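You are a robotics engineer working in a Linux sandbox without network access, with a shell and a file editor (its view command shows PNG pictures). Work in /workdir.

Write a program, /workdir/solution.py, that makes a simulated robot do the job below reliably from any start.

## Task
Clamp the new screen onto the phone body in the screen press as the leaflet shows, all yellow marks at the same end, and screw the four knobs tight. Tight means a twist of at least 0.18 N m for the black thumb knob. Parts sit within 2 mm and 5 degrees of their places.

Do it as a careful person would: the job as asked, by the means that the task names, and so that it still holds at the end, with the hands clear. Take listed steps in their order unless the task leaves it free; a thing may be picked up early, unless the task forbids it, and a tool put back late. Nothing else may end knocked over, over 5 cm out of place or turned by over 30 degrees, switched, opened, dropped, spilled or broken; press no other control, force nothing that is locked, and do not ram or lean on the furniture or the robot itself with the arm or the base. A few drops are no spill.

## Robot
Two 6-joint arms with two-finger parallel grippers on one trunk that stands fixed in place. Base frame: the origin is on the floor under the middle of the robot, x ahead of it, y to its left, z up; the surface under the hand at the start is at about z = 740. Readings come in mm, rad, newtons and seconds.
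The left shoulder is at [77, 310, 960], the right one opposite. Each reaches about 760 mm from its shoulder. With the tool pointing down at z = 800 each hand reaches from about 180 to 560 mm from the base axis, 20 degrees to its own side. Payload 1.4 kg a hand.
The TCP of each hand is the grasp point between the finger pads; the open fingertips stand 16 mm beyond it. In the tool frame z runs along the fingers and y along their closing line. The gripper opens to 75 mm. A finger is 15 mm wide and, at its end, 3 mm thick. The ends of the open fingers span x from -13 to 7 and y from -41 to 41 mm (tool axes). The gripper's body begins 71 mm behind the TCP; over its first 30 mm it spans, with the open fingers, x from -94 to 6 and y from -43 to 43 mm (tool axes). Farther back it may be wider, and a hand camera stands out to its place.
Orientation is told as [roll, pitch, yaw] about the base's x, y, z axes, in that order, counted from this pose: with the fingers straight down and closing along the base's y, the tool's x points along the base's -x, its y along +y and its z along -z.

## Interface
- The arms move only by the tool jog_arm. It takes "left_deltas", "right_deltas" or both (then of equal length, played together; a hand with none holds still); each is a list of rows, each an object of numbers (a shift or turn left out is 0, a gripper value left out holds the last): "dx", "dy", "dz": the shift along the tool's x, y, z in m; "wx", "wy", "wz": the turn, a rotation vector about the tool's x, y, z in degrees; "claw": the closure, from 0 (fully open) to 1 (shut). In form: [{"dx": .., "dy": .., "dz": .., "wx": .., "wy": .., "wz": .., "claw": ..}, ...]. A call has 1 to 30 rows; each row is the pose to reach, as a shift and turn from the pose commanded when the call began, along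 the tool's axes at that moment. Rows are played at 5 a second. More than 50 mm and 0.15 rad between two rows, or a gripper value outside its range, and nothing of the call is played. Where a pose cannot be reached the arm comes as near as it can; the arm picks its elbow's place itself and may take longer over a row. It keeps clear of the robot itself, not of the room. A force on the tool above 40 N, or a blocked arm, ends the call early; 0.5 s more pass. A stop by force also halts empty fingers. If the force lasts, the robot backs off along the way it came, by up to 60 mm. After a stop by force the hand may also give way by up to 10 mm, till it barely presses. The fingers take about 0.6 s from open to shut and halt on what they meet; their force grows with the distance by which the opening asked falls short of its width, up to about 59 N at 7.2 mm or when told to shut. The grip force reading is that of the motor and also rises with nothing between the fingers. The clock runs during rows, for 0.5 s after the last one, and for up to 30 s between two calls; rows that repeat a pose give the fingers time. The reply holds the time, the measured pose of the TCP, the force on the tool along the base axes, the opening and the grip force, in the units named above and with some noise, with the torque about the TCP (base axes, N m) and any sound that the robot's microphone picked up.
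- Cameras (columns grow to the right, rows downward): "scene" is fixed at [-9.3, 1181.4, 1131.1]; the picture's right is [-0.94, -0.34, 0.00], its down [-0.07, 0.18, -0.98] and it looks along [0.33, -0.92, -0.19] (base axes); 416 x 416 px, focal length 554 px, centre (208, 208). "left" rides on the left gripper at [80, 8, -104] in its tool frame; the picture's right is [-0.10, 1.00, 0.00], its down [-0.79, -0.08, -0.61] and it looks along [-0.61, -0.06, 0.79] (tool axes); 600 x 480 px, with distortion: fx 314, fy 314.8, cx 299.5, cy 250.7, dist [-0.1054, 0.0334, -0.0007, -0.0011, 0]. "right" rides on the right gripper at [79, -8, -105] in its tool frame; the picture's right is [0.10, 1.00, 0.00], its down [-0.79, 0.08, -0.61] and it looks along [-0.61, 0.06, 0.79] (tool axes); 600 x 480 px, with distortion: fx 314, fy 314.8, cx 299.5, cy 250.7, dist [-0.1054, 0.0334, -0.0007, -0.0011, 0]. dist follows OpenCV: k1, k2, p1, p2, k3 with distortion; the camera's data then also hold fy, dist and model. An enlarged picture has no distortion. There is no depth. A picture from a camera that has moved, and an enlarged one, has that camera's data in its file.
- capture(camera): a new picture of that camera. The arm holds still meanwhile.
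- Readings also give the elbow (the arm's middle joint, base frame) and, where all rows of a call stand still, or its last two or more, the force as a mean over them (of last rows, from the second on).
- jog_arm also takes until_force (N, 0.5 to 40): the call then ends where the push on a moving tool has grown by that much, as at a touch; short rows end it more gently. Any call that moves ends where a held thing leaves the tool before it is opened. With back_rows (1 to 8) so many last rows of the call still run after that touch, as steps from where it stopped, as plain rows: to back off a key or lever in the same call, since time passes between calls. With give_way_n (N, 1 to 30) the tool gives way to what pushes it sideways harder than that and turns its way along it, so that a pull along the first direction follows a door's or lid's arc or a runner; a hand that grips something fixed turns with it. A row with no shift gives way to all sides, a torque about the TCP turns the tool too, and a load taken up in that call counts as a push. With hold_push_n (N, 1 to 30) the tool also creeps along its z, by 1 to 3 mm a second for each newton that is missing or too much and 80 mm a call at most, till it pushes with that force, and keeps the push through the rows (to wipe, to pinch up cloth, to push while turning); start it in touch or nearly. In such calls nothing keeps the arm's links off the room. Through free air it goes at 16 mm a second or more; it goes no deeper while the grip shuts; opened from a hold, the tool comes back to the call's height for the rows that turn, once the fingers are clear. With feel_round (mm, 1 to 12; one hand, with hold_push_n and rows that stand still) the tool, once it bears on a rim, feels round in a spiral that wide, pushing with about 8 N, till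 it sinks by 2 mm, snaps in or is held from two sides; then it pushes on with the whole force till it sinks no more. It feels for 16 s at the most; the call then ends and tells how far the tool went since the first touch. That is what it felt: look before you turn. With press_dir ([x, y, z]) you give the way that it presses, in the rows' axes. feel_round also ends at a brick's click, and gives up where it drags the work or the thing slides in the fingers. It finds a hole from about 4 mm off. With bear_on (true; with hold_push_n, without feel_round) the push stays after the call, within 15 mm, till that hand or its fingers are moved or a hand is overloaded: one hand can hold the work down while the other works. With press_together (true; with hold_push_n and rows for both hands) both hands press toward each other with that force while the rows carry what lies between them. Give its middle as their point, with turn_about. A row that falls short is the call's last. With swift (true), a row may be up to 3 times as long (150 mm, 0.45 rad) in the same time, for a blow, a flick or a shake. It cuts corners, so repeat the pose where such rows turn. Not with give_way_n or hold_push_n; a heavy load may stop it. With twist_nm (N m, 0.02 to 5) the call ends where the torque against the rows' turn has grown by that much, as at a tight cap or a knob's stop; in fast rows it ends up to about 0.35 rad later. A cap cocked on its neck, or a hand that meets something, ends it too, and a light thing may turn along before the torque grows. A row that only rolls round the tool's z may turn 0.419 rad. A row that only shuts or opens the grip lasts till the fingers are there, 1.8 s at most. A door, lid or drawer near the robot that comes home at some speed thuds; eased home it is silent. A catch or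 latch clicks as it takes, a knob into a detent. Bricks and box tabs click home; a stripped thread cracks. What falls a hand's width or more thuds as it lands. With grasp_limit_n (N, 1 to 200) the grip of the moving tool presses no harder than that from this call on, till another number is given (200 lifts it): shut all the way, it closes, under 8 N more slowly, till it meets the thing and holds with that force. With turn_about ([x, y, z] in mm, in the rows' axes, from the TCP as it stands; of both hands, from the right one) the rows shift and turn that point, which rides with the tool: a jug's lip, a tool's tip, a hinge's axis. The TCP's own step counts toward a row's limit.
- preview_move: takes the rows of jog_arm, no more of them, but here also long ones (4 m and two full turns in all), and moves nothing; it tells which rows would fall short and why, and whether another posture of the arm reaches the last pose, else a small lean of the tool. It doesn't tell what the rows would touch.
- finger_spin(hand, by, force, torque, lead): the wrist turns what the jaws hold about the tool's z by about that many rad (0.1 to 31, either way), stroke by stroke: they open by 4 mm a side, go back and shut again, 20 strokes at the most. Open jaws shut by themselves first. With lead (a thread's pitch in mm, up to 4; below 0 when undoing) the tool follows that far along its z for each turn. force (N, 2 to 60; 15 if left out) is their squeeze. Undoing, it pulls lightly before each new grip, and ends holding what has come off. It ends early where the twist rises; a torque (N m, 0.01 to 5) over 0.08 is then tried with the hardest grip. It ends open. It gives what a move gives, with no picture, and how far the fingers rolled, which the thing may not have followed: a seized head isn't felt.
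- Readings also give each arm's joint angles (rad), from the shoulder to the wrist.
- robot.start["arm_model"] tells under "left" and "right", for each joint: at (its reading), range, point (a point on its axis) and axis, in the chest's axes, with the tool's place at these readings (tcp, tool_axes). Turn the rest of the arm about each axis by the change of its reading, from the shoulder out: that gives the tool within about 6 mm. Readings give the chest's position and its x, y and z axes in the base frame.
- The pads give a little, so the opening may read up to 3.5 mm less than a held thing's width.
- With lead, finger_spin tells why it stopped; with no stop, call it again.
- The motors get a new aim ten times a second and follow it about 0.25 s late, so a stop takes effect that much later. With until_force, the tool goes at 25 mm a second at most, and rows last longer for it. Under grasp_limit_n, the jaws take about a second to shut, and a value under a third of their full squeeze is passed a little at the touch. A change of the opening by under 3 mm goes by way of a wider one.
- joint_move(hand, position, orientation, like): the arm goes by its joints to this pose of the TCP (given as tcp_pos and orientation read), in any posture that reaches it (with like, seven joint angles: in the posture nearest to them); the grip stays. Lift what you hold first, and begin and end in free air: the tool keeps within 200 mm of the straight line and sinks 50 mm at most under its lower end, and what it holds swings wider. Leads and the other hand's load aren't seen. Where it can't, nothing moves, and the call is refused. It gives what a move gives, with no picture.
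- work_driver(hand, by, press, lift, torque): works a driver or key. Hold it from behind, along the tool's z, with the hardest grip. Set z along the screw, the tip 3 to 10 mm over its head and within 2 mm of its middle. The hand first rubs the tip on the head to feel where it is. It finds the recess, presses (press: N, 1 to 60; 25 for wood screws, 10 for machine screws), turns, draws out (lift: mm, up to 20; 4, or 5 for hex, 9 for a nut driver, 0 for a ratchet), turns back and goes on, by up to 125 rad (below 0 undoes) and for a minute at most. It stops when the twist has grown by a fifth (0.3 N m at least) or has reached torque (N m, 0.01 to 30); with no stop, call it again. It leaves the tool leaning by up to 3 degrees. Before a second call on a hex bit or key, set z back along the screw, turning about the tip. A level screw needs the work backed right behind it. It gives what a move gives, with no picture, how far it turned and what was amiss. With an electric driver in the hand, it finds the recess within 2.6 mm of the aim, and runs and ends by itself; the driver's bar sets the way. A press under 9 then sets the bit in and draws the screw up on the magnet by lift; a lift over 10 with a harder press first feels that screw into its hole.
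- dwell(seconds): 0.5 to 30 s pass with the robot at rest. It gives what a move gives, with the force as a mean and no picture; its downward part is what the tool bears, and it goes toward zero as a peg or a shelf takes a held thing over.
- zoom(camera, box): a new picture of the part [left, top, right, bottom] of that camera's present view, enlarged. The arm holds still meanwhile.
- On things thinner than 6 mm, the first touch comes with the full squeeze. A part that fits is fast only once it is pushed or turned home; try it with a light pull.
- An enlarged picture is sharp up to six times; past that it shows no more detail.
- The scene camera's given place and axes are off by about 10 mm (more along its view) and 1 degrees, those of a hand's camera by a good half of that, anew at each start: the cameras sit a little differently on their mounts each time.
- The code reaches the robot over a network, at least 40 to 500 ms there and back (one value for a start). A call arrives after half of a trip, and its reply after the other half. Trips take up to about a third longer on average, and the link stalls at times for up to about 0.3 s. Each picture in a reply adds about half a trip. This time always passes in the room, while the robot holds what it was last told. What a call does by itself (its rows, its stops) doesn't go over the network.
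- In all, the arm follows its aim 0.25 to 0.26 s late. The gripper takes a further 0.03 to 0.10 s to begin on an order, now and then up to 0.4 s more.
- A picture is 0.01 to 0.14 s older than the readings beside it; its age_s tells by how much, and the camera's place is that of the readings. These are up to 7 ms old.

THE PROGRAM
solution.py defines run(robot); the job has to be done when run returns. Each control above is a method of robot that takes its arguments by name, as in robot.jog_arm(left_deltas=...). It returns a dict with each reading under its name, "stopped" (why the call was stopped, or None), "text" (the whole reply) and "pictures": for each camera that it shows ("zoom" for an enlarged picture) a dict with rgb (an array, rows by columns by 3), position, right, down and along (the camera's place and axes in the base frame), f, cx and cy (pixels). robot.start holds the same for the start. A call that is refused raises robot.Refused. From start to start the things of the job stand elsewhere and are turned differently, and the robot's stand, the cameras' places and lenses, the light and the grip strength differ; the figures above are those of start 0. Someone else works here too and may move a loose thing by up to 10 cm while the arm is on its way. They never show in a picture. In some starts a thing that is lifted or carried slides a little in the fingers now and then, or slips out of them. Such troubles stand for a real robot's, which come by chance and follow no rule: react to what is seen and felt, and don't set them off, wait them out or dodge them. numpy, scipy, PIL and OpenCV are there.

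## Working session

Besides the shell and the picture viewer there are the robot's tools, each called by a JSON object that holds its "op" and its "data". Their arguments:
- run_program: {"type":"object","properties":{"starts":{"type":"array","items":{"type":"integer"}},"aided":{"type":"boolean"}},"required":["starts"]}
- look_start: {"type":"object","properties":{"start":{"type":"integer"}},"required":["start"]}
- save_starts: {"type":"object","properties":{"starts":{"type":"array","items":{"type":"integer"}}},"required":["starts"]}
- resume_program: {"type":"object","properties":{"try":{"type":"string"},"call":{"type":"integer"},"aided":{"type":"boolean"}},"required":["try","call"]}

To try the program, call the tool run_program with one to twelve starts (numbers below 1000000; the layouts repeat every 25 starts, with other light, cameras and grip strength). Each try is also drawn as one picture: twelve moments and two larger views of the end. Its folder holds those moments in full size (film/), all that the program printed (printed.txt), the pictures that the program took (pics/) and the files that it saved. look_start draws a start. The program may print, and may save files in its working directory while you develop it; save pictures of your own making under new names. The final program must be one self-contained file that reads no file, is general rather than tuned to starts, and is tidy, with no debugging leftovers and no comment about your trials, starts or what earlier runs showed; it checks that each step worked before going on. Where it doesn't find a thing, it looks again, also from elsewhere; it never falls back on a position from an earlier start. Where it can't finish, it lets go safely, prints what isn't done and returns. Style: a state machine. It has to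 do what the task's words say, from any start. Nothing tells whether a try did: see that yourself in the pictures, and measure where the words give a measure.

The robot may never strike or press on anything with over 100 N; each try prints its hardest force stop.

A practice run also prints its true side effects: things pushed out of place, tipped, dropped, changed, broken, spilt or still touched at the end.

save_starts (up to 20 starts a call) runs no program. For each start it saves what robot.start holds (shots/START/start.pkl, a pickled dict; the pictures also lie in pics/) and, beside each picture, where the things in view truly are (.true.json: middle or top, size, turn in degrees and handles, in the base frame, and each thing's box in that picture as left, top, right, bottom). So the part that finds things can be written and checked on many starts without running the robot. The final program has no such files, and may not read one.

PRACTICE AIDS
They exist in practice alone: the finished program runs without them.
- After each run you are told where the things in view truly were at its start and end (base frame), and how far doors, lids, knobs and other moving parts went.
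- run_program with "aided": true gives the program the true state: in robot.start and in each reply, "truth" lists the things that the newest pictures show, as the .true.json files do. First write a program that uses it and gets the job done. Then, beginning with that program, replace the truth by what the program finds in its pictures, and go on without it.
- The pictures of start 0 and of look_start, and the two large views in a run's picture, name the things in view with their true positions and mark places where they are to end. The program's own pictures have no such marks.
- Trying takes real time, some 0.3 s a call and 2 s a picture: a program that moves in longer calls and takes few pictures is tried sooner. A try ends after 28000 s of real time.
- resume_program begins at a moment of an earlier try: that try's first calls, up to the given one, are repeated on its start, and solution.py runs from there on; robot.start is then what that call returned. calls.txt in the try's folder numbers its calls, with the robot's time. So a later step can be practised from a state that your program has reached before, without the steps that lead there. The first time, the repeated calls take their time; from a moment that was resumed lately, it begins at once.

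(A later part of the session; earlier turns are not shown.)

```bash
cd /workdir && sed -n 281,530p src/70_job.py
```

```text
            self.park(self.arm)
        self.arm = arm
        return arm

    def has_hold(self):
        return -5 < self.arm.gap - np.ptp(apply(self.grasp.grip, self.part.kind.rims)[:, 1]) < 2.5

    def check_hold(self):
        if not self.has_hold():
            raise Setback(f"the {self.part.kind.name} is not in the fingers")

    def is_stuck(self):
        """Pulls lightly on the held part."""
        arm, z = self.arm, self.arm.tip[2, 3]
        arm.swing(z + 16)
        if arm.tip[2, 3] > z + 9:
            return False
        arm.swing(z)
        return True

    def let_go(self):
        arm, part = self.arm, self.part
        part.frame = arm.tip @ self.grasp.grip
        arm.set_gap(max(arm.gap, part.kind.width - 2) + (10 if part.kind.flat else 16))
        self.holding = False
        arm.rise(45)

    def leave_on_thread(self):
        self.bench.loose.remove(self.part)
        z = THREAD_START - THREAD_PITCH * FIRST_TURN / (2 * np.pi)
        self.bench.shape.seated.append(Part(KNOB, moved(self.grasp.seat, EZ * z)))
        self.let_go()
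        return State.RUN_DOWN

    def reach(self, tip):
        joints, _ = nearest_joints(self.arm.sign, tip, tip[:3, 3], 3 * DEG)
        if joints is None:
            raise Setback("the place is out of reach")
        return joints

    def go_to_knob(self, knob):
        """Brings the open fingers over a seated knob. Gives the path of a stroke."""
        arm = self.use(self.left)
        path = self.bench.stroke(arm, knob)
        if len(path) > 3:
            arm.travel(arm.at_height(path[0], PRESS_Z + STUD_TOP + 25), SPIN_GAP, z=TRAVEL_Z - 10)
            self.sight_press(arm.look())
            path = self.bench.stroke(arm, knob)
        if len(path) <= 3:
            raise Setback("there is no room to turn a knob")
        return path

    def turn_knob(self, knob, path, twist=None):
        """One stroke along the path. Gives how far it turned and whether the twist, if one is given, ended it."""
        arm, start = self.arm, forward(self.arm.sign, path[0])
        if norm(arm.tip[:3, 3] - start[:3, 3]) > 4:
            arm.aim(start, np.zeros(3), 2, 0)
            arm.swing(start[2, 3])
        arm.play([arm.command], 0, grasp_limit_n=SPIN_GRIP)
        if not -5 < arm.gap - KNOB.width < 2.5:
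            raise Setback("the knob is not between the fingers")
        yaw = yaw_of(arm.tip)
        if twist is None:
            commands = arm.led(path[1:])
            stopped = arm.send(commands + commands[-1:])
        else:
            stopped = arm.send(arm.led(np.vstack([np.linspace(*pair, 4)[1:] for pair in zip(path, path[1:])])), twist_nm=twist)
        turned = wrap(yaw - yaw_of(arm.tip))
        knob.frame = moved(knob.frame, -EZ * THREAD_PITCH * turned / (2 * np.pi))
        if twist is None:
            commands = arm.led(path[-2::-1])
            arm.play([arm.command, *commands, commands[-1], path[0] - arm.offsets], SPIN_GAP)
        else:
            arm.set_gap(SPIN_GAP)
        return turned, bool(stopped)

    def hover(self):
        arm, goal = self.arm, self.grasp.goal
        z = forward(arm.sign, goal)[2, 3] + 18
        arm.travel(arm.at_height(goal, z), z=z if norm(arm.tip[:3, 3] - forward(arm.sign, goal)[:3, 3]) < 30 else TRAVEL_Z, pace=0.6)
        self.sight_work()
        self.aim_at_seat((0, 0), 2.5)
        self.sight_work()

    def aim_at_seat(self, offset, within):
        """Aims the held part at its entry, or beside it by an offset ahead of and across the hand."""
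        arm, kind, grasp = self.arm, self.part.kind, self.grasp
        yaw = yaw_of(forward(arm.sign, grasp.goal))
        entry = moved(self.bench.press @ moved(grasp.seat, EZ * kind.entry_z), rot(EZ * yaw)[:, :2] @ offset)
        arm.aim(hand_for(kind, entry, grasp.grip, yaw), grasp.grip[:3, 3], within, 0 if kind.round else 47)

    def touch_down(self, offset):
        """Swings the held part down on its entry, or beside it by an offset."""
        arm, kind = self.arm, self.part.kind
        self.aim_at_seat(offset, 0.5 if kind is KNOB else 0.7)
        arm.swing(arm.tip[2, 3] - self.height_in_press() + kind.entry_z - 6)
        self.sight_work()

    def height_in_press(self):
        return (inverse(self.bench.press) @ self.arm.tip @ self.grasp.grip)[2, 3]

    # ------------------------------------------------------------ looking

    def look_from_above(self, point, distance, yaw):
        options = (self.arm.viewpoint(point, distance, yaw, lean * DEG) for lean in range(0, 50, 4))
        joints = next((joints for joints in options if joints is not None), None)
        if joints is None:
            return None
        self.arm.travel(joints, None if self.holding else FULL_GAP)
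        return self.arm.look()

    def varied_viewpoints(self, point):
        arm = self.arm
        options = [arm.viewpoint(point, distance, bearing(arm.sign, point) + yaw * DEG, lean * DEG)
                   for distance, yaw, lean in product((230, 270, 320), range(-80, 81, 20), range(-10, 41, 10))]
        options = [joints for joints in options if joints is not None and forward(arm.sign, joints)[2, 3] > TRAVEL_Z + 15]
        chosen = [arm.joints]
        for _ in range(min(8, len(options))):
            chosen.append(max(options, key=lambda joints: norm((joints - np.array(chosen)) * [2, 1, 1, 1, 1, 0.4]).min()))
        return sorted(chosen[1:], key=lambda joints: joints[5])

    def stereo_viewpoints(self, point, distance):
        """The steepest view of a point, and one from about 30 degrees beside it."""
        arm, options = self.arm, []
        for yaw, lean, farther in product(range(-60, 61, 20), range(-15, 41, 5), (0, 40, 80)):
            joints = arm.viewpoint(point, distance + farther, bearing(arm.sign, point) + yaw * DEG, lean * DEG)
            if joints is not None and forward(arm.sign, joints)[2, 3] > TRAVEL_Z - 10:
                ray = unit(apply(forward(arm.sign, joints), arm.mount[:3, 3]) - point)
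                options.append((np.arccos(ray[2]) + abs(yaw) / 600 + farther / 250 + 0.1 * strain(joints), ray, joints))
        if not options:
            raise Setback("there is no place to look from")
        _, first_ray, first = min(options, key=lambda option: option[0])
        second = min(options, key=lambda option: option[0] + 3 * abs(norm(option[1] - first_ray) - 30 * DEG))[2]
        return first, second

    def find_fingertips(self):
        arm, views = self.arm, []
        for x, y, lean in ((290, 420, 0), (270, 280, -10), (330, 200, -15), (330, 480, -15), (290, 350, 0)):
            arm.travel(joints_for(arm.sign, pose((x, arm.sign * y, 940), tool_rotation(0, lean * DEG))), FULL_GAP)
            views.append(arm.look(box=FINGERTIP_BOX))
            middle = fingertips(views[-2:], arm.read_mount) if len(views) > 1 else None
            if middle is not None:
                return middle
        raise Setback(f"the {arm.side} camera does not show its fingertips")

    def find_press(self):
        known = [] if self.bench.press is None else [self.bench.press[:2, 3]]
        for (x, y), (distance, aside) in product(known + PRESS_LOOKOUTS, ((350, 0), (310, 0.4))):
            point = np.array([x, y, PRESS_Z])
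            view = self.look_from_above(point, distance, bearing(self.arm.sign, point) + aside)
            fit = view and spot_press(view, self.bench.shape)
            if fit:
                return view, fit
        raise Setback("the press is nowhere to be seen")

    def note_parts(self, view):
        bench = self.bench
        for new in spot_parts(view, self.board_colours[self.arm], bench.ground_z):
            kind = new.kind
            if bench.is_seated(new, 15) or apply(inverse(bench.board), new.middle)[0] > BOARD_HALF[0] + 20:
                continue
            twins = [part for part in bench.loose if part.kind is kind and norm(part.middle - new.middle) < 14 + kind.length / 10]
            if all(part.score < new.score for part in twins):
                bench.loose = [part for part in bench.loose if part not in twins] + [new]

    def look_around(self, point):
        for aside in (-0.4, 0.4):
            view = self.look_from_above(point, 330, bearing(self.arm.sign, point) + aside)
            if view is not None:
                self.note_parts(view)

    def track_part(self, spread, reach):
        """Finds the part between the open fingers, and moves the planned grasp along with it."""
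        part, kind, grasp = self.part, self.part.kind, self.grasp
        fit = locate([self.arm.look(part.middle, kind.length / 2 + 22)], kind, [part.frame], spread, reach)
        if not fit.good():
            raise Setback(f"the {kind.name} is no longer where it was")
        change = difference(fit.frame, part.frame)
        grasp.tip = moved(turned_about(grasp.tip, part.frame[:3, 3], EZ * change[5]), change[:3])
        part.frame = fit.frame

    def sight_grip(self, view):
        """Finds how the part lies in the fingers. Its distance from the camera is kept unless it has slid."""
        tip, grasp, kind = self.arm.tip, self.grasp, self.part.kind
        axes = block_diag(tip[:3, :3], tip[:3, :3])
        spread = axes @ np.diag([1, 0.4, 1, 0.3 * DEG, 0.3 * DEG, 0.5 * DEG])
        sight = unit(apply(tip, grasp.taken[:3, 3]) - view.eye)
        spread[:3] -= 0.95 * np.outer(sight, sight) @ spread[:3]
        fit = locate([view], kind, [tip @ grasp.taken], spread, 4)
        if not fit.good(0.75):
            guesses = [turned_about(tip @ grasp.taken, tip[:3, 3], tip[:3, 1] * turn * DEG) for turn in range(-24, 25, 4)]
            slid = locate([view], kind, guesses, axes @ np.diag([4, 0.4, 4, 0.5 * DEG, 5 * DEG, 0.5 * DEG]), 14)
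            if slid.good(max(fit.share + 0.15, 0.6)):
                fit, grasp.taken = slid, inverse(tip) @ slid.frame
        if fit.good():
            grasp.grip = inverse(tip) @ fit.frame

    def sight_press(self, view):
        bench = self.bench
        guess = level(bench.press[:3, 3], heading(bench.press[:3, 0]))
        fit = locate([view], bench.shape, [moved(guess, EZ * z) for z in (0, -2.5, 2.5)], spread_of(3, 2, 0.4, 1), 7)
        if not fit.good():
            self.press_lost = True
            raise Setback("the press is no longer where it was")
        bench.press = fit.frame

    def overlook_press(self, side=0):
        arm, middle = self.use(self.left), apply(self.bench.press, EZ * 25)
        arm.travel(self.stereo_viewpoints(middle, 230)[side], FULL_GAP)
        view = arm.look(middle, 100)
        self.sight_press(view)
        return view

    def sight_seated(self, part, view):
        """Whether the part sits in the press as it is thought to. A bar's pose is brought up to date."""
        bench, kind = self.bench, part.kind
        expected = bench.press @ part.frame
        if kind.round:
            view = self.arm.look(apply(expected, kind.middle), 35)
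        spread = spread_of(0.1, 3, 0.3, 1) if kind is KNOB else spread_of(3, 0.05, 0.3, 2)
        fit = locate([view], kind, [expected], spread, 5)
        sits = fit.good() and norm(difference(fit.frame, expected)[:3]) < 2.5
        if sits and kind is BAR:
            part.frame = inverse(bench.press) @ fit.frame
        return sits

    def sight_work(self):
        arm, kind = self.arm, self.part.kind
        self.check_hold()
        centre = apply(arm.tip, self.grasp.grip[:3, 3])
        view = arm.look(centre - EZ * 15, 75 if kind.round else 200)
        self.sight_grip(arm.look(centre, 28) if kind.round else view)
        view.blockers += kind.solids(arm.tip @ self.grasp.grip)
        self.sight_press(view)


def run(robot):
    job, state = Job(robot), State.CALIBRATE
    while state is not State.END:
        try:
            state = getattr(job, state.name.lower())()
        except (Setback, robot.Refused) as setback:
            print(f"{state.name.lower()}: {setback}")
            state = job.after_setback(state)
```

```bash
cd /workdir && cat src/50_arm.py
```

```text
# ---------------------------------------------------------------- moving

# How far each joint's command has to lead for the joint to keep sliding.
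FRICTION = np.array([2, 26, 16, 15, 12, 10]) * 1e-3
# A shake that dies away leaves the wrist joints at their command, whatever their friction.
WRIST_SHAKE = np.outer([30, 30, -22, -22, 15, 15, -9, -9, 0], [0, 0, 0, 1, 1, 0.8]) * 1e-3
ROW_SHIFT, ROW_TURN, MOST_ROWS = 48.0, 0.145, 30
TRAVEL_Z = PRESS_Z + STUD_TOP + 35


class Setback(Exception):
    """A step did not work out."""


class Arm:
    """Drives one arm joint by joint, and knows how its readings differ from the truth."""

    def __init__(self, robot, side):
        self.robot, self.side, self.sign = robot, side, 1 if side == "left" else -1
        self.offsets = np.zeros(6)          # true joint angles less read ones
        self.sag = np.zeros(3)              # how far the load keeps the wrist joints from their command
        self.note(robot.start)
        self.command = self.angles.copy()
        picture = robot.start["pictures"].get(side) or robot.capture(camera=side)["pictures"][side]
        self.lens = Lens(picture)
        self.read_mount = inverse(forward(self.sign, self.angles)) @ camera_pose(picture)
        self.mount = self.read_mount        # the camera's true pose from the fingertips

    @property
    def joints(self):
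        return self.angles + self.offsets

    @property
    def tip(self):
        return forward(self.sign, self.joints)

    def note(self, reply):
        """Takes in the readings of a reply. The tool's position is read more finely than the joints."""
        read = np.array(reply[self.side + "_joint angles"])
        self.angles = np.array([-self.sign * read[0], read[1], read[3], read[4],
                                self.sign * (read[5] - np.pi / 2), -self.sign * read[6]])
        turn = Rotation.from_euler("xyz", reply[self.side + "_orientation"]).as_matrix() @ FINGERS_DOWN
        self.sharpen(pose(reply[self.side + "_tcp_pos"], turn) @ pose(TIP_IN_TOOL), 6e-4, 6e-4)
        self.gap = reply[self.side + "_finger_gap"]
        self.force = np.array(reply[self.side + "_force"])
        self.torque = np.array(reply[self.side + "_torque"])

    def sharpen(self, read_tip, turn_noise, joint_noise):
        weights = 1 / np.repeat([0.1, turn_noise], 3)
        system = np.vstack([jacobian(self.sign, self.angles) * weights[:, None], np.eye(6) / joint_noise])
        gaps = np.r_[difference(read_tip, forward(self.sign, self.angles)) * weights, np.zeros(6)]
        self.angles = self.angles + np.linalg.lstsq(system, gaps, rcond=None)[0]

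    def tcp_at(self, angles):
        return forward(self.sign, angles) @ pose(-TIP_IN_TOOL)

    def steps_between(self, start, end, shift, turn):
        change = difference(self.tcp_at(end), self.tcp_at(start))
        return max(norm(change[:3]) / shift, norm(change[3:]) / turn, abs(end - start).max() / (1.5 * turn))

    def send(self, commands, gap=None, **options):
        """Plays joint commands as rows. Gives the reason if the robot stopped early."""
        rows = [self.command]
        for command in commands:
            count = int(1.02 * self.steps_between(rows[-1], command, ROW_SHIFT, ROW_TURN)) + 1
            rows += list(np.linspace(rows[-1], command, count + 1)[1:])
        claw = {} if gap is None else {"claw": float(np.clip(1 - gap / FULL_GAP, 0, 1))}
        for first in range(1, len(rows), MOST_ROWS):
            origin, deltas = inverse(self.tcp_at(self.command)), []
            for row in rows[first:first + MOST_ROWS]:
                step = origin @ self.tcp_at(row)
                values = np.r_[step[:3, 3] / 1000, rot_vector(step[:3, :3]) / DEG].tolist()
                deltas.append(dict(zip(("dx", "dy", "dz", "wx", "wy", "wz"), values), **claw))
            reply = self.robot.jog_arm(**{self.side + "_deltas": deltas}, **options)
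            self.command = rows[first + len(deltas) - 1]
            self.note(reply)
            if reply["stopped"] or "out of reach" in reply["text"]:
                self.anchor()
                return reply["stopped"] or "out of reach"
        return None

    def play(self, commands, gap=None, **options):
        stopped = self.send(commands, gap, **options)
        if stopped:
            raise Setback(f"the {self.side} arm stopped: {stopped}")

    def anchor(self):
        """Makes the present pose the commanded one, so that rows count from a known pose."""
        self.command, tcp = self.angles.copy(), self.tcp_at(self.angles)
        orientation = Rotation.from_matrix(tcp[:3, :3] @ FINGERS_DOWN).as_euler("xyz")
        self.note(self.robot.joint_move(hand=self.side, position=tcp[:3, 3].tolist(), orientation=orientation.tolist()))

    def led(self, path):
        """The commands that make the joints follow the path in spite of their friction."""
        path = np.array(path) - self.offsets
        lead, commands = np.zeros(6), []
        for before, row in zip([self.angles, *path], path):
            lead = np.clip(lead + (row - before) / 3e-3, -1, 1)
            commands.append(row + lead * FRICTION)
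        return commands

    def follow(self, waypoints, gap=None, pace=1.0):
        """Eases through waypoints of joint angles and comes to rest, with slack joints, at the last."""
        waypoints = np.array([self.joints, *waypoints])
        lengths = [self.steps_between(a, b, 40 * pace, 0.13 * pace) + 1e-6 for a, b in zip(waypoints, waypoints[1:])]
        marks = np.r_[0, np.cumsum(lengths)]
        count = int(marks[-1]) + 3
        speeds = np.minimum(1, np.minimum(np.arange(1, count + 1) / 2, np.arange(count, 0, -1) / 4))
        times = np.cumsum(speeds) / speeds.sum() * marks[-1]
        commands = self.led(np.array([np.interp(times, marks, column) for column in waypoints.T]).T)
        self.play(commands + [commands[-1], waypoints[-1] - self.offsets], gap)

    def at_height(self, joints, z, point=(0, 0, 0)):
        """The joints with the shoulder alone turned so that a point of the hand lies at the height z."""
        joints = np.array(joints)
        axis = toward(joints[0] + np.pi / 2)
        pivot = np.array([SHOULDER_X, self.sign * SHOULDER_Y, SHOULDER_Z]) + toward(joints[0]) * SHOULDER_OUT
        for _ in range(4):
            here = apply(forward(self.sign, joints), point)
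            joints[1] += np.clip((z - here[2]) / min(np.cross(axis, here - pivot)[2], -50), -0.4, 0.4)
        return joints

    def plumb(self, joints, z, step):
        """A path that takes the fingertips to the height z, straight up or down as far as the arm's reach allows."""
        path, start = [joints], forward(self.sign, joints)[2, 3]
        for height in np.linspace(start, z, int(abs(z - start) / step) + 2)[1:]:
            tip = forward(self.sign, path[-1])
            straight = joints_for(self.sign, moved(tip, (max(0.1 - trunk_room(tip), 0), 0, height - tip[2, 3])))
            path.append(self.at_height(path[-1], height) if straight is None else straight)
        return path

    def travel(self, goal, gap=None, z=TRAVEL_Z, pace=1.0):
        """Goes up to the height z, across, and down to the goal."""
        def raised(joints):
            return self.plumb(joints, max(z, forward(self.sign, joints)[2, 3]), 25)

        up, down = raised(self.joints), raised(goal)[::-1]
        across = [raised(joints)[-1] for joints in np.linspace(up[-1], down[0], 8)]
        self.follow(up + across + down, gap, pace)
        self.sag = np.zeros(3)

    def rise(self, height):
        self.follow(self.plumb(self.joints, self.tip[2, 3] + height, 10), pace=0.25)

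    def lower(self, z):
        """Lowers the fingertips straight toward z and leaves them bearing on what they meet."""
        commands = self.led(self.plumb(self.joints, z, 3))
        self.play(commands + commands[-1:] * 2)

    def swing(self, z, point=(0, 0, 0)):
        """Moves a point of the hand toward the height z by the shoulder alone, friction holding the other joints.

        The arm is so soft that it bears on what it meets with about a newton for each 3 mm that are left."""
        depth = apply(self.tip, point)[2] - z
        goal = self.at_height(self.joints, z, point) - self.offsets
        commands = np.tile(self.command, (int(abs(depth) / 3) + 2, 1))
        commands[:, 1] = np.linspace(self.angles[1], goal[1], len(commands)) + (1 if depth > 0 else -1.25) * FRICTION[1]
        self.play([*commands, commands[-1]])

    def landing(self, want, point):
        """The joints that, by shoulder and wrist alone, give a point of the hand its place and yaw in the pose `want`."""
        joints, free, matched = self.joints, [1, 3, 4, 5], [0, 1, 2, 5]
        for _ in range(4):
            miss = difference(want @ pose(point), forward(self.sign, joints) @ pose(point))
            joints[free] += np.linalg.solve(jacobian(self.sign, joints, point)[np.ix_(matched, free)], miss[matched])
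        return joints

    def aim(self, want, point, within, radius):
        """Sets the arm so that swinging down brings a point of the hand to its place in the pose `want`.

        Only the wrist can make small steps, so the whole arm moves only if the wrist would tilt the hand too much."""
        target = apply(want, point)
        goal, _ = nearest_joints(self.sign, want, target, 12 * DEG)
        if goal is None:
            raise Setback("the place is out of reach")
        if norm(difference(forward(self.sign, self.landing(want, point)), forward(self.sign, goal))[3:]) > 2 * DEG:
            self.follow([self.at_height(goal, max(apply(self.tip, point)[2], target[2] + 14), point)], pace=0.25)
        for shakes in range(10):
            miss = difference(forward(self.sign, self.at_height(self.joints, target[2], point)) @ pose(point), want @ pose(point))
            if norm(miss[:3]) + abs(miss[5]) * radius < within * (1 + shakes / 8):
                break
            wrist = (self.landing(want, point) - self.offsets)[3:]
            self.play(np.r_[self.command[0], self.angles[1], self.command[2], wrist + self.sag] + WRIST_SHAKE)
            self.sag += 0.35 * (wrist - self.angles[3:])

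    def set_gap(self, gap, **options):
        self.play([self.angles] * 3, gap, **options)

    def look(self, point=None, radius=None, box=None):
        """A view from the hand's camera: all of it, or enlarged around a point."""
        if point is not None:
            seen = apply(inverse(self.tip @ self.mount), point)
            half = np.clip(self.lens.focal[0] * radius / max(seen[2], 50), 40, 240) * np.array([1.25, 1])
            centre = np.clip(self.lens.project(seen), half, self.lens.size - half)
            box = np.r_[centre - half, centre + half].round().astype(int).tolist() if half[1] < 200 else None
        if box is None:
            picture = self.robot.capture(camera=self.side)["pictures"][self.side]
        else:
            picture = self.robot.zoom(camera=self.side, box=box)["pictures"]["zoom"]
        self.sharpen(camera_pose(picture) @ inverse(self.read_mount), 3e-4, 2e-3)
        tip = self.tip
        return View(picture, tip @ self.mount, [solid.at(tip) for solid in hand_solids(round(self.gap))[:-1]])

    def viewpoint(self, point, distance, yaw, lean):
        """The joints from which the point shows at this distance, clear of the fingers; None if there are none."""
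        turn = tool_rotation(yaw, lean)
        tip = pose(point - turn @ apply(self.mount, distance * unit([0, -0.36, 1])), turn)
        return joints_for(self.sign, tip)


def calibrate(arms, sightings, tips, press):
    """Finds the joint offsets, the camera mounts and the press's pose.

    A sighting is an arm, its read angles and the press's pose from its camera; tips are in the cameras' frames."""
    of_an_arm = np.r_[np.array([0.7, 1, 1, 2.3, 2.3, 2.3]) * DEG, np.full(3, 7.0), np.full(3, 0.6 * DEG)]
    spreads = np.r_[np.tile(of_an_arm, len(arms)), 100, 100, 1, 1]

    def unpack(scaled):
        values = scaled * spreads
        own = {arm: (part[:6], moved(arm.read_mount, part[6:9], part[9:]))
               for arm, part in zip(arms, values[:-4].reshape(-1, 12))}
        return own, moved(press, values[-4:-1], EZ * values[-1])

    def misfit(scaled):
        own, frame = unpack(scaled)
        rows = [apply(own[arm][1], tip) / 0.15 for arm, tip in tips.items()]
        for arm, angles, seen in sightings:
            offsets, mount = own[arm]
            error = difference(forward(arm.sign, angles + offsets) @ mount @ seen, frame) / np.repeat([1, 0.3 * DEG], 3)
            rows.append(error / (1 + error @ error / 25) ** 0.25)
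        return np.concatenate([scaled, *rows])

    own, frame = unpack(least_squares(misfit, np.zeros(len(spreads)), max_nfev=15).x)
    for arm in arms:
        arm.offsets, arm.mount = own[arm]
    return frame
```

```bash
cd /workdir && cat src/30_shapes.py
```

```text
# ---------------------------------------------------------------- the things' shapes

TABLE_Z, BOARD_Z, RISER_Z, PRESS_Z = 740.0, 748.0, 755.0, 760.0
BOARD_HALF = np.array([135.0, 320.0])
STUDS = np.array([(33, -47, 0), (33, 47, 0), (-33, -47, 0), (-33, 47, 0)], float)   # press frame: x to the yellow band
PINS = np.array([(50, 33, 0), (50, -33, 0), (-50, 33, 0), (-50, -33, 0), (65.5, 0, 0), (-65.5, 0, 0)], float)
STUD_TOP, PIN_TOP, POST_RADIUS = 50.0, 24.0, 3.0
THREAD_START, THREAD_PITCH = 47.7, 1.0

# How the colour (red, green, blue) changes on leaving a thing across its outline.
ANY, LIGHTER, DARKER = (0, 0, 0), (0.58, 0.58, 0.58), (-0.58, -0.58, -0.58)
LESS_RED, LESS_BLUE, LESS_PURPLE, LESS_YELLOW = (-0.7, 0.7, 0), (0.7, 0, -0.7), (0, 0.8, -0.6), (-0.4, -0.4, 0.8)


def edge_rows(points, along, outward, change):
    """Edge samples, one to a row: point, direction of the edge, outward direction, change of colour."""
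    return np.hstack([np.broadcast_to(np.asarray(column, float), np.shape(points))
                      for column in (points, along, outward, change)])


def straight_edge(start, end, outward, change, count):
    return edge_rows(np.linspace(start, end, count), unit(np.subtract(end, start)), outward, change)


def circle(radius, centre=(0, 0, 0), count=40):
    """An outline: points and their outward normals."""
    normals = np.array([toward(angle) for angle in np.arange(count) * 2 * np.pi / count])
    return centre + radius * normals, normals


def rounded_rectangle(length, width, radius):
    inner = np.array([length / 2 - radius, width / 2 - radius, 0])
    corners = inner * np.array([(1, -1, 0), (1, 1, 0), (-1, 1, 0), (-1, -1, 0), (1, -1, 0)])
    points, normals = [], []
    for side, (start, end) in enumerate(zip(corners, corners[1:])):
        straight = np.linspace(start, end, int(2.5 * np.sqrt(norm(end - start))))
        points += [*straight, end, end, end]
        normals += [toward((side + part) * np.pi / 2) for part in [0] * len(straight) + [0.25, 0.5, 0.75]]
    return np.array(points) + radius * np.array(normals), np.array(normals)


class Prism:
    """A convex outline drawn out along z. Marks are outlines on its faces, creases the edges between seen faces."""

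    def __init__(self, outline, bottom, top, change, marks=(), creases=True):
        (self.points, self.normals), self.bottom, self.top = outline, bottom, top
        self.change, self.marks, self.creases = change, marks, creases
        self.solid = Solid.around(np.vstack([self.points + EZ * bottom, self.points + EZ * top]))

    def edges(self, eye):
        facing = ((eye - self.points) * self.normals).sum(1)
        rows = []
        for z, up in ((self.top, 1), (self.bottom, -1)):
            face_seen = up * (eye[2] - z) > 0
            rim = edge_rows(self.points + EZ * z, np.cross(EZ, self.normals), self.normals + up * EZ, self.change)
            if face_seen:
                rim[facing > 0, 9:] = ANY
                rows += [edge_rows(points + EZ * z, np.cross(EZ, normals), normals, change)
                         for (points, normals), change in self.marks]
            rows.append(rim[face_seen | (facing > 0) if self.creases else face_seen ^ (facing > 0)])
        inset = 0.15 * (self.top - self.bottom)
        for index in np.nonzero((facing > 0) != np.roll(facing > 0, 1))[0]:
            index -= abs(facing[index - 1]) < abs(facing[index])
            foot = self.points[index]
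            rows.append(straight_edge(foot + EZ * (self.bottom + inset), foot + EZ * (self.top - inset),
                                      self.normals[index], self.change, int(4 * inset)))
        return np.vstack(rows)


@dataclass(eq=False)
class Kind:
    """A sort of part. Its frame lies in the middle of its underside, x along its length."""
    name: str
    length: float
    width: float
    height: float
    prisms: list
    seat_z: float
    seats: list

    @property
    def round(self):
        return self.length == self.width

    @property
    def flat(self):
        return len(self.seats) == 1

    @property
    def middle(self):
        """The middle of what the fingers take it by."""
        return EZ * (self.prisms[0].bottom + self.prisms[0].top) / 2

    @property
    def entry_z(self):
        """The height in the press at which it meets the pins or studs that guide it."""
        return PIN_TOP - 2 if self.flat else STUD_TOP

    @cached_property
    def rims(self):
        return np.vstack([prism.points + EZ * z for prism in self.prisms for z in (prism.bottom, prism.top)])

    def solids(self, frame):
        return [prism.solid.at(frame) for prism in self.prisms]

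    def edges(self, eye):
        rows = []
        for prism in self.prisms:
            own = prism.edges(eye)
            for other in self.prisms:
                if other is not prism:
                    own = own[~other.solid.hides(own[:, :3], eye, -0.2)]
            rows.append(own)
        return np.vstack(rows)


def flat_kind(name, seat_z, *prisms):
    return Kind(name, 124, 59, round(prisms[0].top), list(prisms), seat_z, [pose()])


PHONE_OUTLINE = rounded_rectangle(124, 59, 6)
PAD = flat_kind("red pad", 0, Prism(PHONE_OUTLINE, 0, 5, LESS_RED))
PHONE = flat_kind("phone body", 5,
                  Prism(PHONE_OUTLINE, 0.6, 7, LESS_PURPLE, [(rounded_rectangle(120, 55, 3), DARKER)], creases=False))
SCREEN = flat_kind("screen", 12, Prism(PHONE_OUTLINE, 0, 3, LIGHTER, creases=False))
PLATE = flat_kind("press plate", 15, Prism(PHONE_OUTLINE, 4, 9.6, ANY),
                  Prism(rounded_rectangle(122, 57, 6), 0, 4, LIGHTER, creases=False))
BAR = Kind("clamp bar", 116, 20, 10,
           [Prism(rounded_rectangle(116, 20, 1), 0, 10, LESS_BLUE, [(circle(3.6, (x, 0, 0), 16), LIGHTER) for x in (-47, 47)])],
           25, [level((x, 0, 0), np.pi / 2) for x in (33, -33)])
COLLAR = Kind("collar", 16, 16, 8, [Prism(circle(8), 0, 8, ANY, [(circle(3.35, count=16), LIGHTER)])],
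              35, [pose(stud) for stud in STUDS])
KNOB = Kind("knob", 26, 26, 15,
            [Prism(circle(12.6, count=56), 6, 14, LIGHTER, creases=False), Prism(circle(7.5), 0, 5, LESS_YELLOW)],
            43, [pose(stud) for stud in STUDS])
LEAFLET = (PAD, PHONE, SCREEN, PLATE, BAR, COLLAR, KNOB)
MARKED = (PHONE, SCREEN)        # their x points to the yellow mark
SURE = 0.83                     # a part that is spotted with a higher score is taken to be there


@dataclass(eq=False)
class Part:
    kind: Kind
    frame: np.ndarray
    score: float = 1.0
    tight: bool = False

    @property
    def middle(self):
        return apply(self.frame, self.kind.middle)

    @property
    def rims(self):
        return apply(self.frame, self.kind.rims)


class PressShape:
    """The press base and the parts seated on it. Its frame lies in the middle of the top of its plate."""
    length, width, height = 176, 124, 0
    rims = np.vstack([rounded_rectangle(length, width, 3)[0]] + [
        foot + EZ * z for feet, top in ((STUDS, STUD_TOP), (PINS, PIN_TOP)) for foot in feet for z in np.arange(top, 0, -4)])

    def __init__(self):
        self.seated = []

    def edges(self, eye):
        rows = [straight_edge((x, -56, 0), (x, 56, 0), side * EX, LESS_YELLOW, 24) for x, side in ((72.15, -1), (86.35, 1))]
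        for out, along, half, count in ((EY, 80 * EX, 62, 36), (-EY, 80 * EX, 62, 36), (-EX, 54 * EY, 88, 24)):
            side_seen = eye @ out > half + 8
            middle = out * (half - 0.3) - 0.4 * EZ if side_seen else out * (half + 0.1) - 0.75 * EZ
            rows.append(straight_edge(middle - along, middle + along, out, DARKER if side_seen else LIGHTER, count))
        for (out, along, half), side, flank in product(((EY, 56 * EX, 29.5), (EX, 24 * EY, 62)), (-1, 1), (-1, 1)):
            line = out * (side * half + flank * 0.5)        # the printed outline of the phone
            rows.append(straight_edge(line - along, line + along, flank * out, DARKER, int(norm(along) / 3)))
        for feet, low, high, change in ((STUDS, 35, 48, ANY), (PINS, 6, 17, DARKER)):
            for foot in feet:
                away = unit((foot - eye) * [1, 1, 0])
                aside = np.cross(EZ, away)
                for out in (aside, -aside):
                    flank = foot + POST_RADIUS * out
                    rows.append(straight_edge(flank + low * EZ, flank + high * EZ, out, change, 8))
                if feet is STUDS:
                    brow = foot + away * (POST_RADIUS - 0.6) + STUD_TOP * EZ
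                    rows.append(straight_edge(brow - 0.4 * aside, brow + 0.4 * aside, away + EZ, ANY, 5))
        rows = np.vstack(rows)
        for part in self.seated:
            for solid in part.kind.solids(part.frame):
                rows = rows[~solid.hides(rows[:, :3], eye, 0.8)]
            if part.kind is BAR:
                own = BAR.edges(apply(inverse(part.frame), eye))[::3]
                own[:, :9] = own[:, :9] @ np.kron(np.eye(3), part.frame[:3, :3].T)
                own[:, :3] += part.frame[:3, 3]
                rows = np.vstack([rows, own])
        return rows
```

```bash
cd /workdir && cat src/40_vision.py
```

```text
# ---------------------------------------------------------------- seeing

def camera_pose(picture):
    left, _, right = np.linalg.svd(np.array([picture["right"], picture["down"], picture["along"]]).T)
    return pose(picture["position"], left @ right)


class Lens:
    def __init__(self, picture):
        self.focal = np.array([picture["f"], picture.get("fy", picture["f"])])
        self.centre = np.array([picture["cx"], picture["cy"]]) - 0.5
        self.distortion = np.array(picture.get("dist", np.zeros(5)), float)
        self.size = np.array(picture["rgb"].shape[1::-1])

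    def project(self, points):
        """Pixels of points that are given in the camera's frame."""
        x, y = np.moveaxis(np.clip(points[..., :2] / np.maximum(points[..., 2:], 1), -3, 3), -1, 0)
        k1, k2, p1, p2, k3 = self.distortion
        square = x * x + y * y
        gain = 1 + square * (k1 + square * (k2 + square * k3))
        bent = np.stack([x * gain + 2 * p1 * x * y + p2 * (square + 2 * x * x),
                         y * gain + 2 * p2 * x * y + p1 * (square + 2 * y * y)], -1)
        return bent * self.focal + self.centre

    def ray(self, pixel):
        direction = np.r_[(pixel - self.centre) / self.focal, 1]
        for _ in range(8):
            direction[:2] += (pixel - self.project(direction)) / self.focal
        return direction

    def covers(self, pixels, border):
        return np.all((pixels > border) & (pixels < self.size - 1 - border), -1)


class View:
    """A picture, the pose of its camera, and the solids that are known to block parts of it."""

    def __init__(self, picture, frame, blockers=()):
        self.lens, self.frame, self.blockers = Lens(picture), frame, list(blockers)
        self.rgb = np.asarray(picture["rgb"], np.float32)
        self.grains = {}

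    @property
    def eye(self):
        return self.frame[:3, 3]

    def project(self, points):
        return self.lens.project(apply(inverse(self.frame), points))

    def scale(self, point):
        """Pixels to the millimetre at this point."""
        return self.lens.focal[0] / max(apply(inverse(self.frame), point)[2], 50)

    def on_plane(self, pixel, z):
        direction = self.frame[:3, :3] @ self.lens.ray(pixel)
        return self.eye + direction * (z - self.eye[2]) / min(direction[2], -0.05)

    def sees(self, points, margin=1.0):
        seen = self.lens.covers(self.project(points), 4)
        for solid in self.blockers:
            seen[seen] = ~solid.hides(points[seen], self.eye, margin)
        return seen

    def sample(self, pixels):
        pixels = pixels.astype(np.float32)
        return cv2.remap(self.rgb, pixels[..., 0], pixels[..., 1], cv2.INTER_CUBIC, borderMode=cv2.BORDER_REPLICATE)

    def edges(self, shape, frame):
        """The shape's visible edge samples: points, pixels, outward normals in the picture, changes of colour."""
        rows = shape.edges(apply(inverse(frame), self.eye))
        rows = rows[self.sees(apply(frame, rows[:, :3]))]
        points = apply(frame, rows[:, :3])
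        pixels = self.project(points)
        along = unit(self.project(apply(frame, rows[:, :3] + 0.1 * rows[:, 3:6])) - pixels)
        outward = self.project(apply(frame, rows[:, :3] + 0.1 * rows[:, 6:9])) - pixels
        normals = along[:, ::-1] * [-1, 1]
        normals[(normals * outward).sum(1) < 0] *= -1
        return points, pixels, normals, rows[:, 9:]

    def grain(self, shrink):
        """The direction of the edges in the shrunken picture, as the cosine and sine of twice their angle."""
        if shrink not in self.grains:
            small = cv2.resize(self.rgb, None, fx=1 / shrink, fy=1 / shrink, interpolation=cv2.INTER_AREA)
            small = np.log(cv2.GaussianBlur(small, (0, 0), 0.7) + 25)
            dx, dy = (cv2.Scharr(small, cv2.CV_32F, *order) / 32 for order in ((1, 0), (0, 1)))
            strength = (dx * dx + dy * dy).sum(2) + 0.05 ** 2
            grain = np.dstack([(dx * dx - dy * dy).sum(2), 2 * (dx * dy).sum(2)]) / strength[..., None]
            self.grains[shrink] = cv2.GaussianBlur(grain, (0, 0), 0.7)
        return self.grains[shrink]


def slide(view, shape, frame, reach, cell):
    """Slides the shape's edges over the picture. Gives how well they match at best, and the level shift there."""
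    _, pixels, normals, _ = view.edges(shape, frame)
    if len(pixels) < 15:
        return 0.0, np.zeros(3)
    middle = apply(frame, EZ * shape.height / 2)
    shrink = max(1, round(view.scale(middle) * cell))
    span = int(reach * view.scale(middle) / shrink) + 1
    grain = np.pad(view.grain(shrink), ((span, span + 2), (span, span + 2), (0, 0)))
    cosine, sine = grain[..., 0].copy(), grain[..., 1].copy()
    score = np.zeros((2 * span + 1, 2 * span + 1), np.float32)
    for (column, row), (x, y) in zip(((pixels + 0.5) / shrink).astype(int).tolist(), normals.tolist()):
        window = np.s_[row:row + 2 * span + 1, column:column + 2 * span + 1]
        score += (x * x - y * y) * cosine[window] + 2 * x * y * sine[window]
    step = (np.array(np.unravel_index(score.argmax(), score.shape))[::-1] - span) * shrink
    return score.max() / len(pixels), view.on_plane(view.project(middle) + step, middle[2]) - middle


def find_edges(view, pixels, normals, changes, span):
    """How far along its normal each edge really lies, in pixels, and whether it was found at all."""
    steps = np.arange(-span - 6, span + 6.1, 0.5)
    lines = pixels[:, None] + steps[None, :, None] * normals[:, None]
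    along = (normals[:, ::-1] * [-1, 1])[:, None]
    profile = sum(view.sample(lines + aside * along) for aside in (-1.5, -0.5, 0.5, 1.5)) / 4
    slope = 2 * gaussian_filter1d(profile, 1.6, axis=1, order=1)
    strength = np.where(changes.any(1)[:, None], (slope * changes[:, None]).sum(2), norm(slope))
    steps, before, here, after = steps[12:-12], strength[:, 11:-13], strength[:, 12:-12], strength[:, 13:-11]
    sharp = np.maximum(here - np.minimum(strength[:, 5:-19], strength[:, 19:-5]).clip(0), 0)     # a shadow's edge is soft
    peaks = (here > before) & (here >= after) & (sharp > 2.5)
    best = np.arange(len(pixels)), np.argmax(np.sqrt(sharp) * peaks * np.exp(-0.5 * (steps / span) ** 2), 1)
    bend = np.minimum(before[best] - 2 * here[best] + after[best], -1e-6)
    return steps[best[1]] + np.clip(0.25 * (before[best] - after[best]) / bend, -0.5, 0.5), peaks[best]


@dataclass
class Fit:
    frame: np.ndarray
    share: float        # of the visible edge samples, the part that lies on an edge of the picture
    count: int

    def good(self, share=0.5):
        return self.share >= share and self.count >= 20


def refine(views, shape, prior, spread, reach, shifts=None):
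    """Fits the shape's pose to the edges of the views, as the last of them has it.

    `spread` is how far the shift and the turn may stray from the prior; `shifts` are where to begin in each view.
    Earlier views have a shift of their own, for the play in the arm's joints."""
    shifts = np.zeros((len(views), 3)) if shifts is None else np.array(shifts)
    frame, shifts = moved(prior, shifts[-1]), shifts - shifts[-1]
    stiffness = block_diag(np.linalg.inv(spread @ spread.T), np.eye(3 * len(views) - 3), 1e6 * np.eye(3))
    misses = np.zeros(0)
    for part in (1, 0.7, 0.45, 0.3, 0.15, 0):
        slopes, gaps, widths, limits, total = [], [], [], [], 0
        for index, view in enumerate(views):
            seen_at = moved(frame, shifts[index])
            points, pixels, normals, changes = view.edges(shape, seen_at)
            if len(points) == 0:
                continue
            scale = view.scale(seen_at[:3, 3])
            span = float(np.clip(max(part * reach, 0.6) * scale, 2, 40))
            gap, found = find_edges(view, pixels, normals, changes, span)
            pull = np.stack([((view.project(points + 0.01 * axis) - pixels) * normals).sum(1) / 0.01
                             for axis in np.eye(3)], 1)
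            slope = np.zeros((len(points), len(stiffness)))
            slope[:, :3] = slope[:, 6 + 3 * index:9 + 3 * index] = pull
            slope[:, 3:6] = np.cross(points - seen_at[:3, 3], pull)
            slopes.append(slope[found])
            gaps.append(gap[found])
            widths.append(np.full(found.sum(), span / 4))
            limits.append(np.full(found.sum(), max(1.0, 0.45 * scale)))
            total += len(points)
        if total == 0:
            return Fit(prior, 0.0, 0)
        slopes, gaps, widths = np.vstack(slopes), np.concatenate(gaps), np.concatenate(widths)
        strayed, step = np.r_[difference(frame, prior), shifts.ravel()], np.zeros(len(stiffness))
        for _ in range(6):
            weighted = slopes.T / (1 + ((gaps - slopes @ step) / widths) ** 2)
            step = np.linalg.solve(weighted @ slopes + stiffness, weighted @ gaps - stiffness @ strayed)
        frame, shifts = moved(frame, step[:3], step[3:6]), shifts + step[6:].reshape(-1, 3)
        misses = abs(gaps - slopes @ step) / np.concatenate(limits)
    return Fit(frame, (misses < 1).sum() / total, int((misses < 1).sum()))


def spread_of(shift, lift, tilt, yaw):
    return np.diag([shift, shift, lift, tilt * DEG, tilt * DEG, yaw * DEG])


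def locate(views, shape, guesses, spread, reach, keep=3):
    """The best fit that is found within `reach` of any of the guessed poses."""
    cell = 0.6 if shape.length < 50 else 1.3
    slid = [(guess, [slide(view, shape, guess, reach, cell) for view in views]) for guess in guesses]
    slid.sort(key=lambda entry: -sum(score for score, _ in entry[1]))
    fits = []
    for guess, matches in slid[:keep]:
        shifts = np.array([shift for _, shift in matches])
        fits.append(refine(views, shape, guess, spread, 3 * cell, shifts))
    return max(fits, key=lambda fit: fit.share * min(1, fit.count / 60))


class Plan:
    """A view redrawn as seen from straight above, on the level z. Rows run along x and columns along y."""
    CELL = 2.0
    CORNER, SIZE = np.array([130.0, -520.0]), (335, 560)

    def __init__(self, view, z):
        self.z = z
        grid = np.dstack([np.moveaxis(np.indices(self.SIZE), 0, -1) * self.CELL + self.CORNER, np.full(self.SIZE, z)])
        self.rgb = np.maximum(view.sample(view.project(grid)), 0)
        self.seen = view.sees(grid.reshape(-1, 3), 3).reshape(self.SIZE)
        self.seen &= norm(grid - view.eye) < 1.8 * (view.eye[2] - z)

    def patches(self, likeness, length, width, rim, least, seen_part=0.7):
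        """Where a patch of this size is like the thing and its rim is not: scores with level poses."""
        half = int((np.hypot(length, width) / 2 + rim) / self.CELL) + 1
        x, y = (np.indices((2 * half + 1, 2 * half + 1)) - half) * self.CELL
        seen = self.seen.astype(np.float32)
        layers = np.dstack([likeness.astype(np.float32) * seen, seen])
        yaws = [0.0] if length == width else np.arange(0, np.pi, 7.5 * DEG)
        scores = []
        for yaw in yaws:
            along, across = x * np.cos(yaw) + y * np.sin(yaw), y * np.cos(yaw) - x * np.sin(yaw)
            outside = (np.hypot(x, y) - width / 2 if length == width
                       else np.maximum(abs(along) - length / 2, abs(across) - width / 2))
            inner, outer = (cv2.filter2D(layers, -1, (mask / mask.sum()).astype(np.float32), borderType=cv2.BORDER_CONSTANT)
                            for mask in (outside < 0, (outside > rim / 2) & (outside < rim)))
            scores.append(inner[..., 0] / np.maximum(inner[..., 1], seen_part)
                          - (outer[..., 0] + np.maximum(seen_part - outer[..., 1], 0)) / np.maximum(outer[..., 1], seen_part))
        best, turn = np.max(scores, 0), np.argmax(scores, 0)
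        found = []
        while best.max() > least and len(found) < 12:
            row, column = np.unravel_index(best.argmax(), self.SIZE)
            place = np.r_[self.CORNER + self.CELL * np.array([row, column]), self.z]
            found.append((float(best[row, column]), level(place, yaws[turn[row, column]])))
            cv2.circle(best, (int(column), int(row)), int(max(0.4 * length, 18) / self.CELL), 0, -1)
        return found


def ramp(values, low, high):
    return np.clip((values - low) / (high - low), 0, 1)


def yellow_at(view, points):
    """How yellow the picture is where it shows these points, from 0 to 1."""
    points = points[view.sees(points)]
    if len(points) == 0:
        return 0.0
    red, green, blue = view.sample(view.project(points)[None])[0].T + 5
    return float(np.mean(ramp(blue / green, 0.55, 0.4) * (green > 0.6 * red)))


def marked_end_first(views, kind, frame):
    """The pose of a phone body or screen with its x to the yellow mark; None if no mark shows."""
    end = np.array(list(product(np.arange(42, 61.5, 0.5), range(-12, 13, 2), [kind.height])))
    frames = [frame, frame @ level((0, 0, 0), np.pi)]
    yellow = [np.mean([yellow_at(view, apply(frame, end)) for view in views]) for frame in frames]
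    return frames[np.argmax(yellow)] if max(yellow) > 0.01 + 2 * min(yellow) else None


def spot_press(view, shape):
    """The press in a view whose camera may be some degrees off: a dark plate with posts and a yellow band."""
    plan = Plan(view, PRESS_Z)
    if not plan.seen.any():
        return None
    red, _, blue = np.moveaxis(plan.rgb, -1, 0)
    dark = ramp(red / np.median(red[plan.seen]), 0.75, 0.55) * ramp((blue + 5) / (red + 5), 0.6, 0.8)
    band = np.linspace((79, -55, 0), (79, 55, 0), 30)
    loose = spread_of(30, 30, 6, 6)
    for (_, frame), end in product(plan.patches(dark, shape.length, shape.width, 14, 0.4)[:2], (0, np.pi)):
        guesses = [moved(frame, EZ * z, EZ * (end + yaw * DEG)) for yaw in (-5, -2.5, 0, 2.5, 5) for z in (-20, 0, 20)]
        fit = refine([view], shape, locate([view], shape, guesses, loose, 30, keep=5).frame, loose, 3)
        if fit.good(0.65) and fit.count > 120 and yellow_at(view, apply(fit.frame, band)) > 0.35:
            return fit
    return None


def fingertips(views, mount):
    """Midway between the tips of the open fingers, in the camera's frame, from enlarged views of them."""
    lens = views[0].lens
    red = cv2.GaussianBlur(np.max([view.rgb[..., 0] for view in views], 0), (0, 0), 0.8)
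    dark = red < (np.median(red[:len(red) // 4]) + np.percentile(red, 4)) / 2
    count, labels, stats, _ = cv2.connectedComponentsWithStats(dark.astype(np.uint8))
    if count < 3:
        return None
    rays = []
    for label in 1 + np.argsort(stats[1:, cv2.CC_STAT_AREA])[-2:]:
        rows, columns = np.nonzero(labels == label)
        rays.append(lens.ray(np.array([columns[rows < rows.min() + 6].mean(), rows.min() - 0.5])))
    first, second = sorted(rays, key=lambda ray: ray[0])
    depths, miss = np.linalg.lstsq(np.c_[-first, second], mount[1, :3] * (FULL_GAP + 3), rcond=None)[:2]
    middle = (first * depths[0] + second * depths[1]) / 2 + 1.5 * mount[2, :3]     # the very ends don't show
    return middle if miss.sum() < 25 and norm(apply(mount, middle)) < 30 else None


def board_colour(views, press):
    """The board's colour in these views of one camera, against which other colours are judged."""
    grid = np.array(list(product(range(-120, 0, 8), [*range(-300, -90, 8), *range(90, 300, 8)], [BOARD_Z - PRESS_Z])))
    points = apply(press, grid)
    return np.median(np.vstack([view.sample(view.project(points)[None])[0][view.sees(points, 5)] for view in views]), 0)


def flat_kind_at(view, frame, board):
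    """Which of the four flat parts lies at this pose, by the colours of its top."""
    points = apply(frame, list(product(range(-54, 55, 3), range(-22, 23, 3), [0])))
    colours = view.sample(view.project(points)[None])[0][view.sees(points, 3)]
    red, green, blue = (colours / board + 0.03).T
    if len(red) < 0.9 * len(points):
        return None
    if np.median(red / green) > 1.8:
        return PAD
    if np.mean((green > 1.3 * red) & (green > 0.95 * blue)) > 0.02:
        return PHONE
    return SCREEN if np.mean((blue < 0.6 * green) & (green > 0.5)) > 0.01 and np.median(green) < 0.7 or np.median(green) < 0.4 else PLATE


def spot_parts(view, board, ground_z):
    """What in the view may be a part, with its rough pose."""
    plan = Plan(view, RISER_Z)
    red, green, blue = np.moveaxis(plan.rgb / board + 0.03, -1, 0)
    bluish, dark = ramp(blue / red, 1.06, 1.16), ramp(red, 0.6, 0.45)
    deep_blue = ramp(blue / red, 2.0, 2.8) * ramp(blue, 0.25, 0.45)
    bright = np.clip(60 * blue, 0, 255).astype(np.uint8)
    disc = cv2.getStructuringElement(cv2.MORPH_ELLIPSE, (17, 17))
    filled = cv2.morphologyEx(bright, cv2.MORPH_CLOSE, np.ones((5, 5), np.uint8))
    white = ramp((filled + 1.0) / (cv2.morphologyEx(filled, cv2.MORPH_OPEN, disc) + 1.0), 1.05, 1.25)
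    searches = ((PAD, np.max([bluish, dark, ramp(red / green, 1.8, 2.4)], 0), 16, 0.55),
                (BAR, deep_blue, 14, 0.5),
                (KNOB, dark * (1 - deep_blue), 14, 0.45),
                (COLLAR, white * ramp(blue / red, 0.85, 1.05) * (1 - deep_blue), 10, 0.4))
    found = []
    for like, likeness, rim, least in searches:
        for score, frame in plan.patches(likeness, like.length, like.width, rim, least):
            kind = flat_kind_at(view, frame, board) if like.flat else like
            if kind is not None:
                pixel = view.project(frame[:3, 3])
                feet = np.linspace(*(view.on_plane(pixel, z + kind.height / 2) for z in (PRESS_Z + 40, TABLE_Z)), 61)
                feet -= EZ * kind.height / 2
                foot = feet[np.argmax(feet[:, 2] < ground_z(feet) + (4 if kind.flat else 0.5))]
                found.append(Part(kind, pose(foot, frame[:3, :3]), score))
    return found


def postures(kind, frame):
    """The ways in which a part may lie, given roughly where it is."""
    middle = apply(frame, EZ * kind.height / 2)
    if kind.round:
        tilts = (45, 90) if kind is COLLAR else (25, 55, 85, 130)
        turns = [rot(toward(way * DEG) * tilt * DEG) for tilt in tilts for way in range(0, 360, 24)]
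        turns += [np.eye(3)] + [rot(EX * np.pi)] * (kind is KNOB)
    else:
        rolls = (0,) if kind.flat else (-20, 0, 20, 90)
        turns = [rot(EZ * (heading(frame[:3, 0]) + yaw * DEG)) @ rot(EX * roll * DEG)
                 for yaw in (-6, -3, 0, 3, 6) for roll in rolls]
    return [pose(middle - turn @ EZ * kind.height / 2, turn) for turn in turns]


def stood_up(kind, frame):
    """The fitted pose with the top up, where either face may be the top, and level if it nearly is."""
    if frame[2, 2] < 0 and kind in (BAR, COLLAR):
        frame = turned_over(kind, frame)
    if tilt_of(frame) > (8 if kind.round else 2.5) * DEG:
        return frame
    return turned_about(frame, apply(frame, kind.middle), np.cross(frame[:3, 2], EZ))
```

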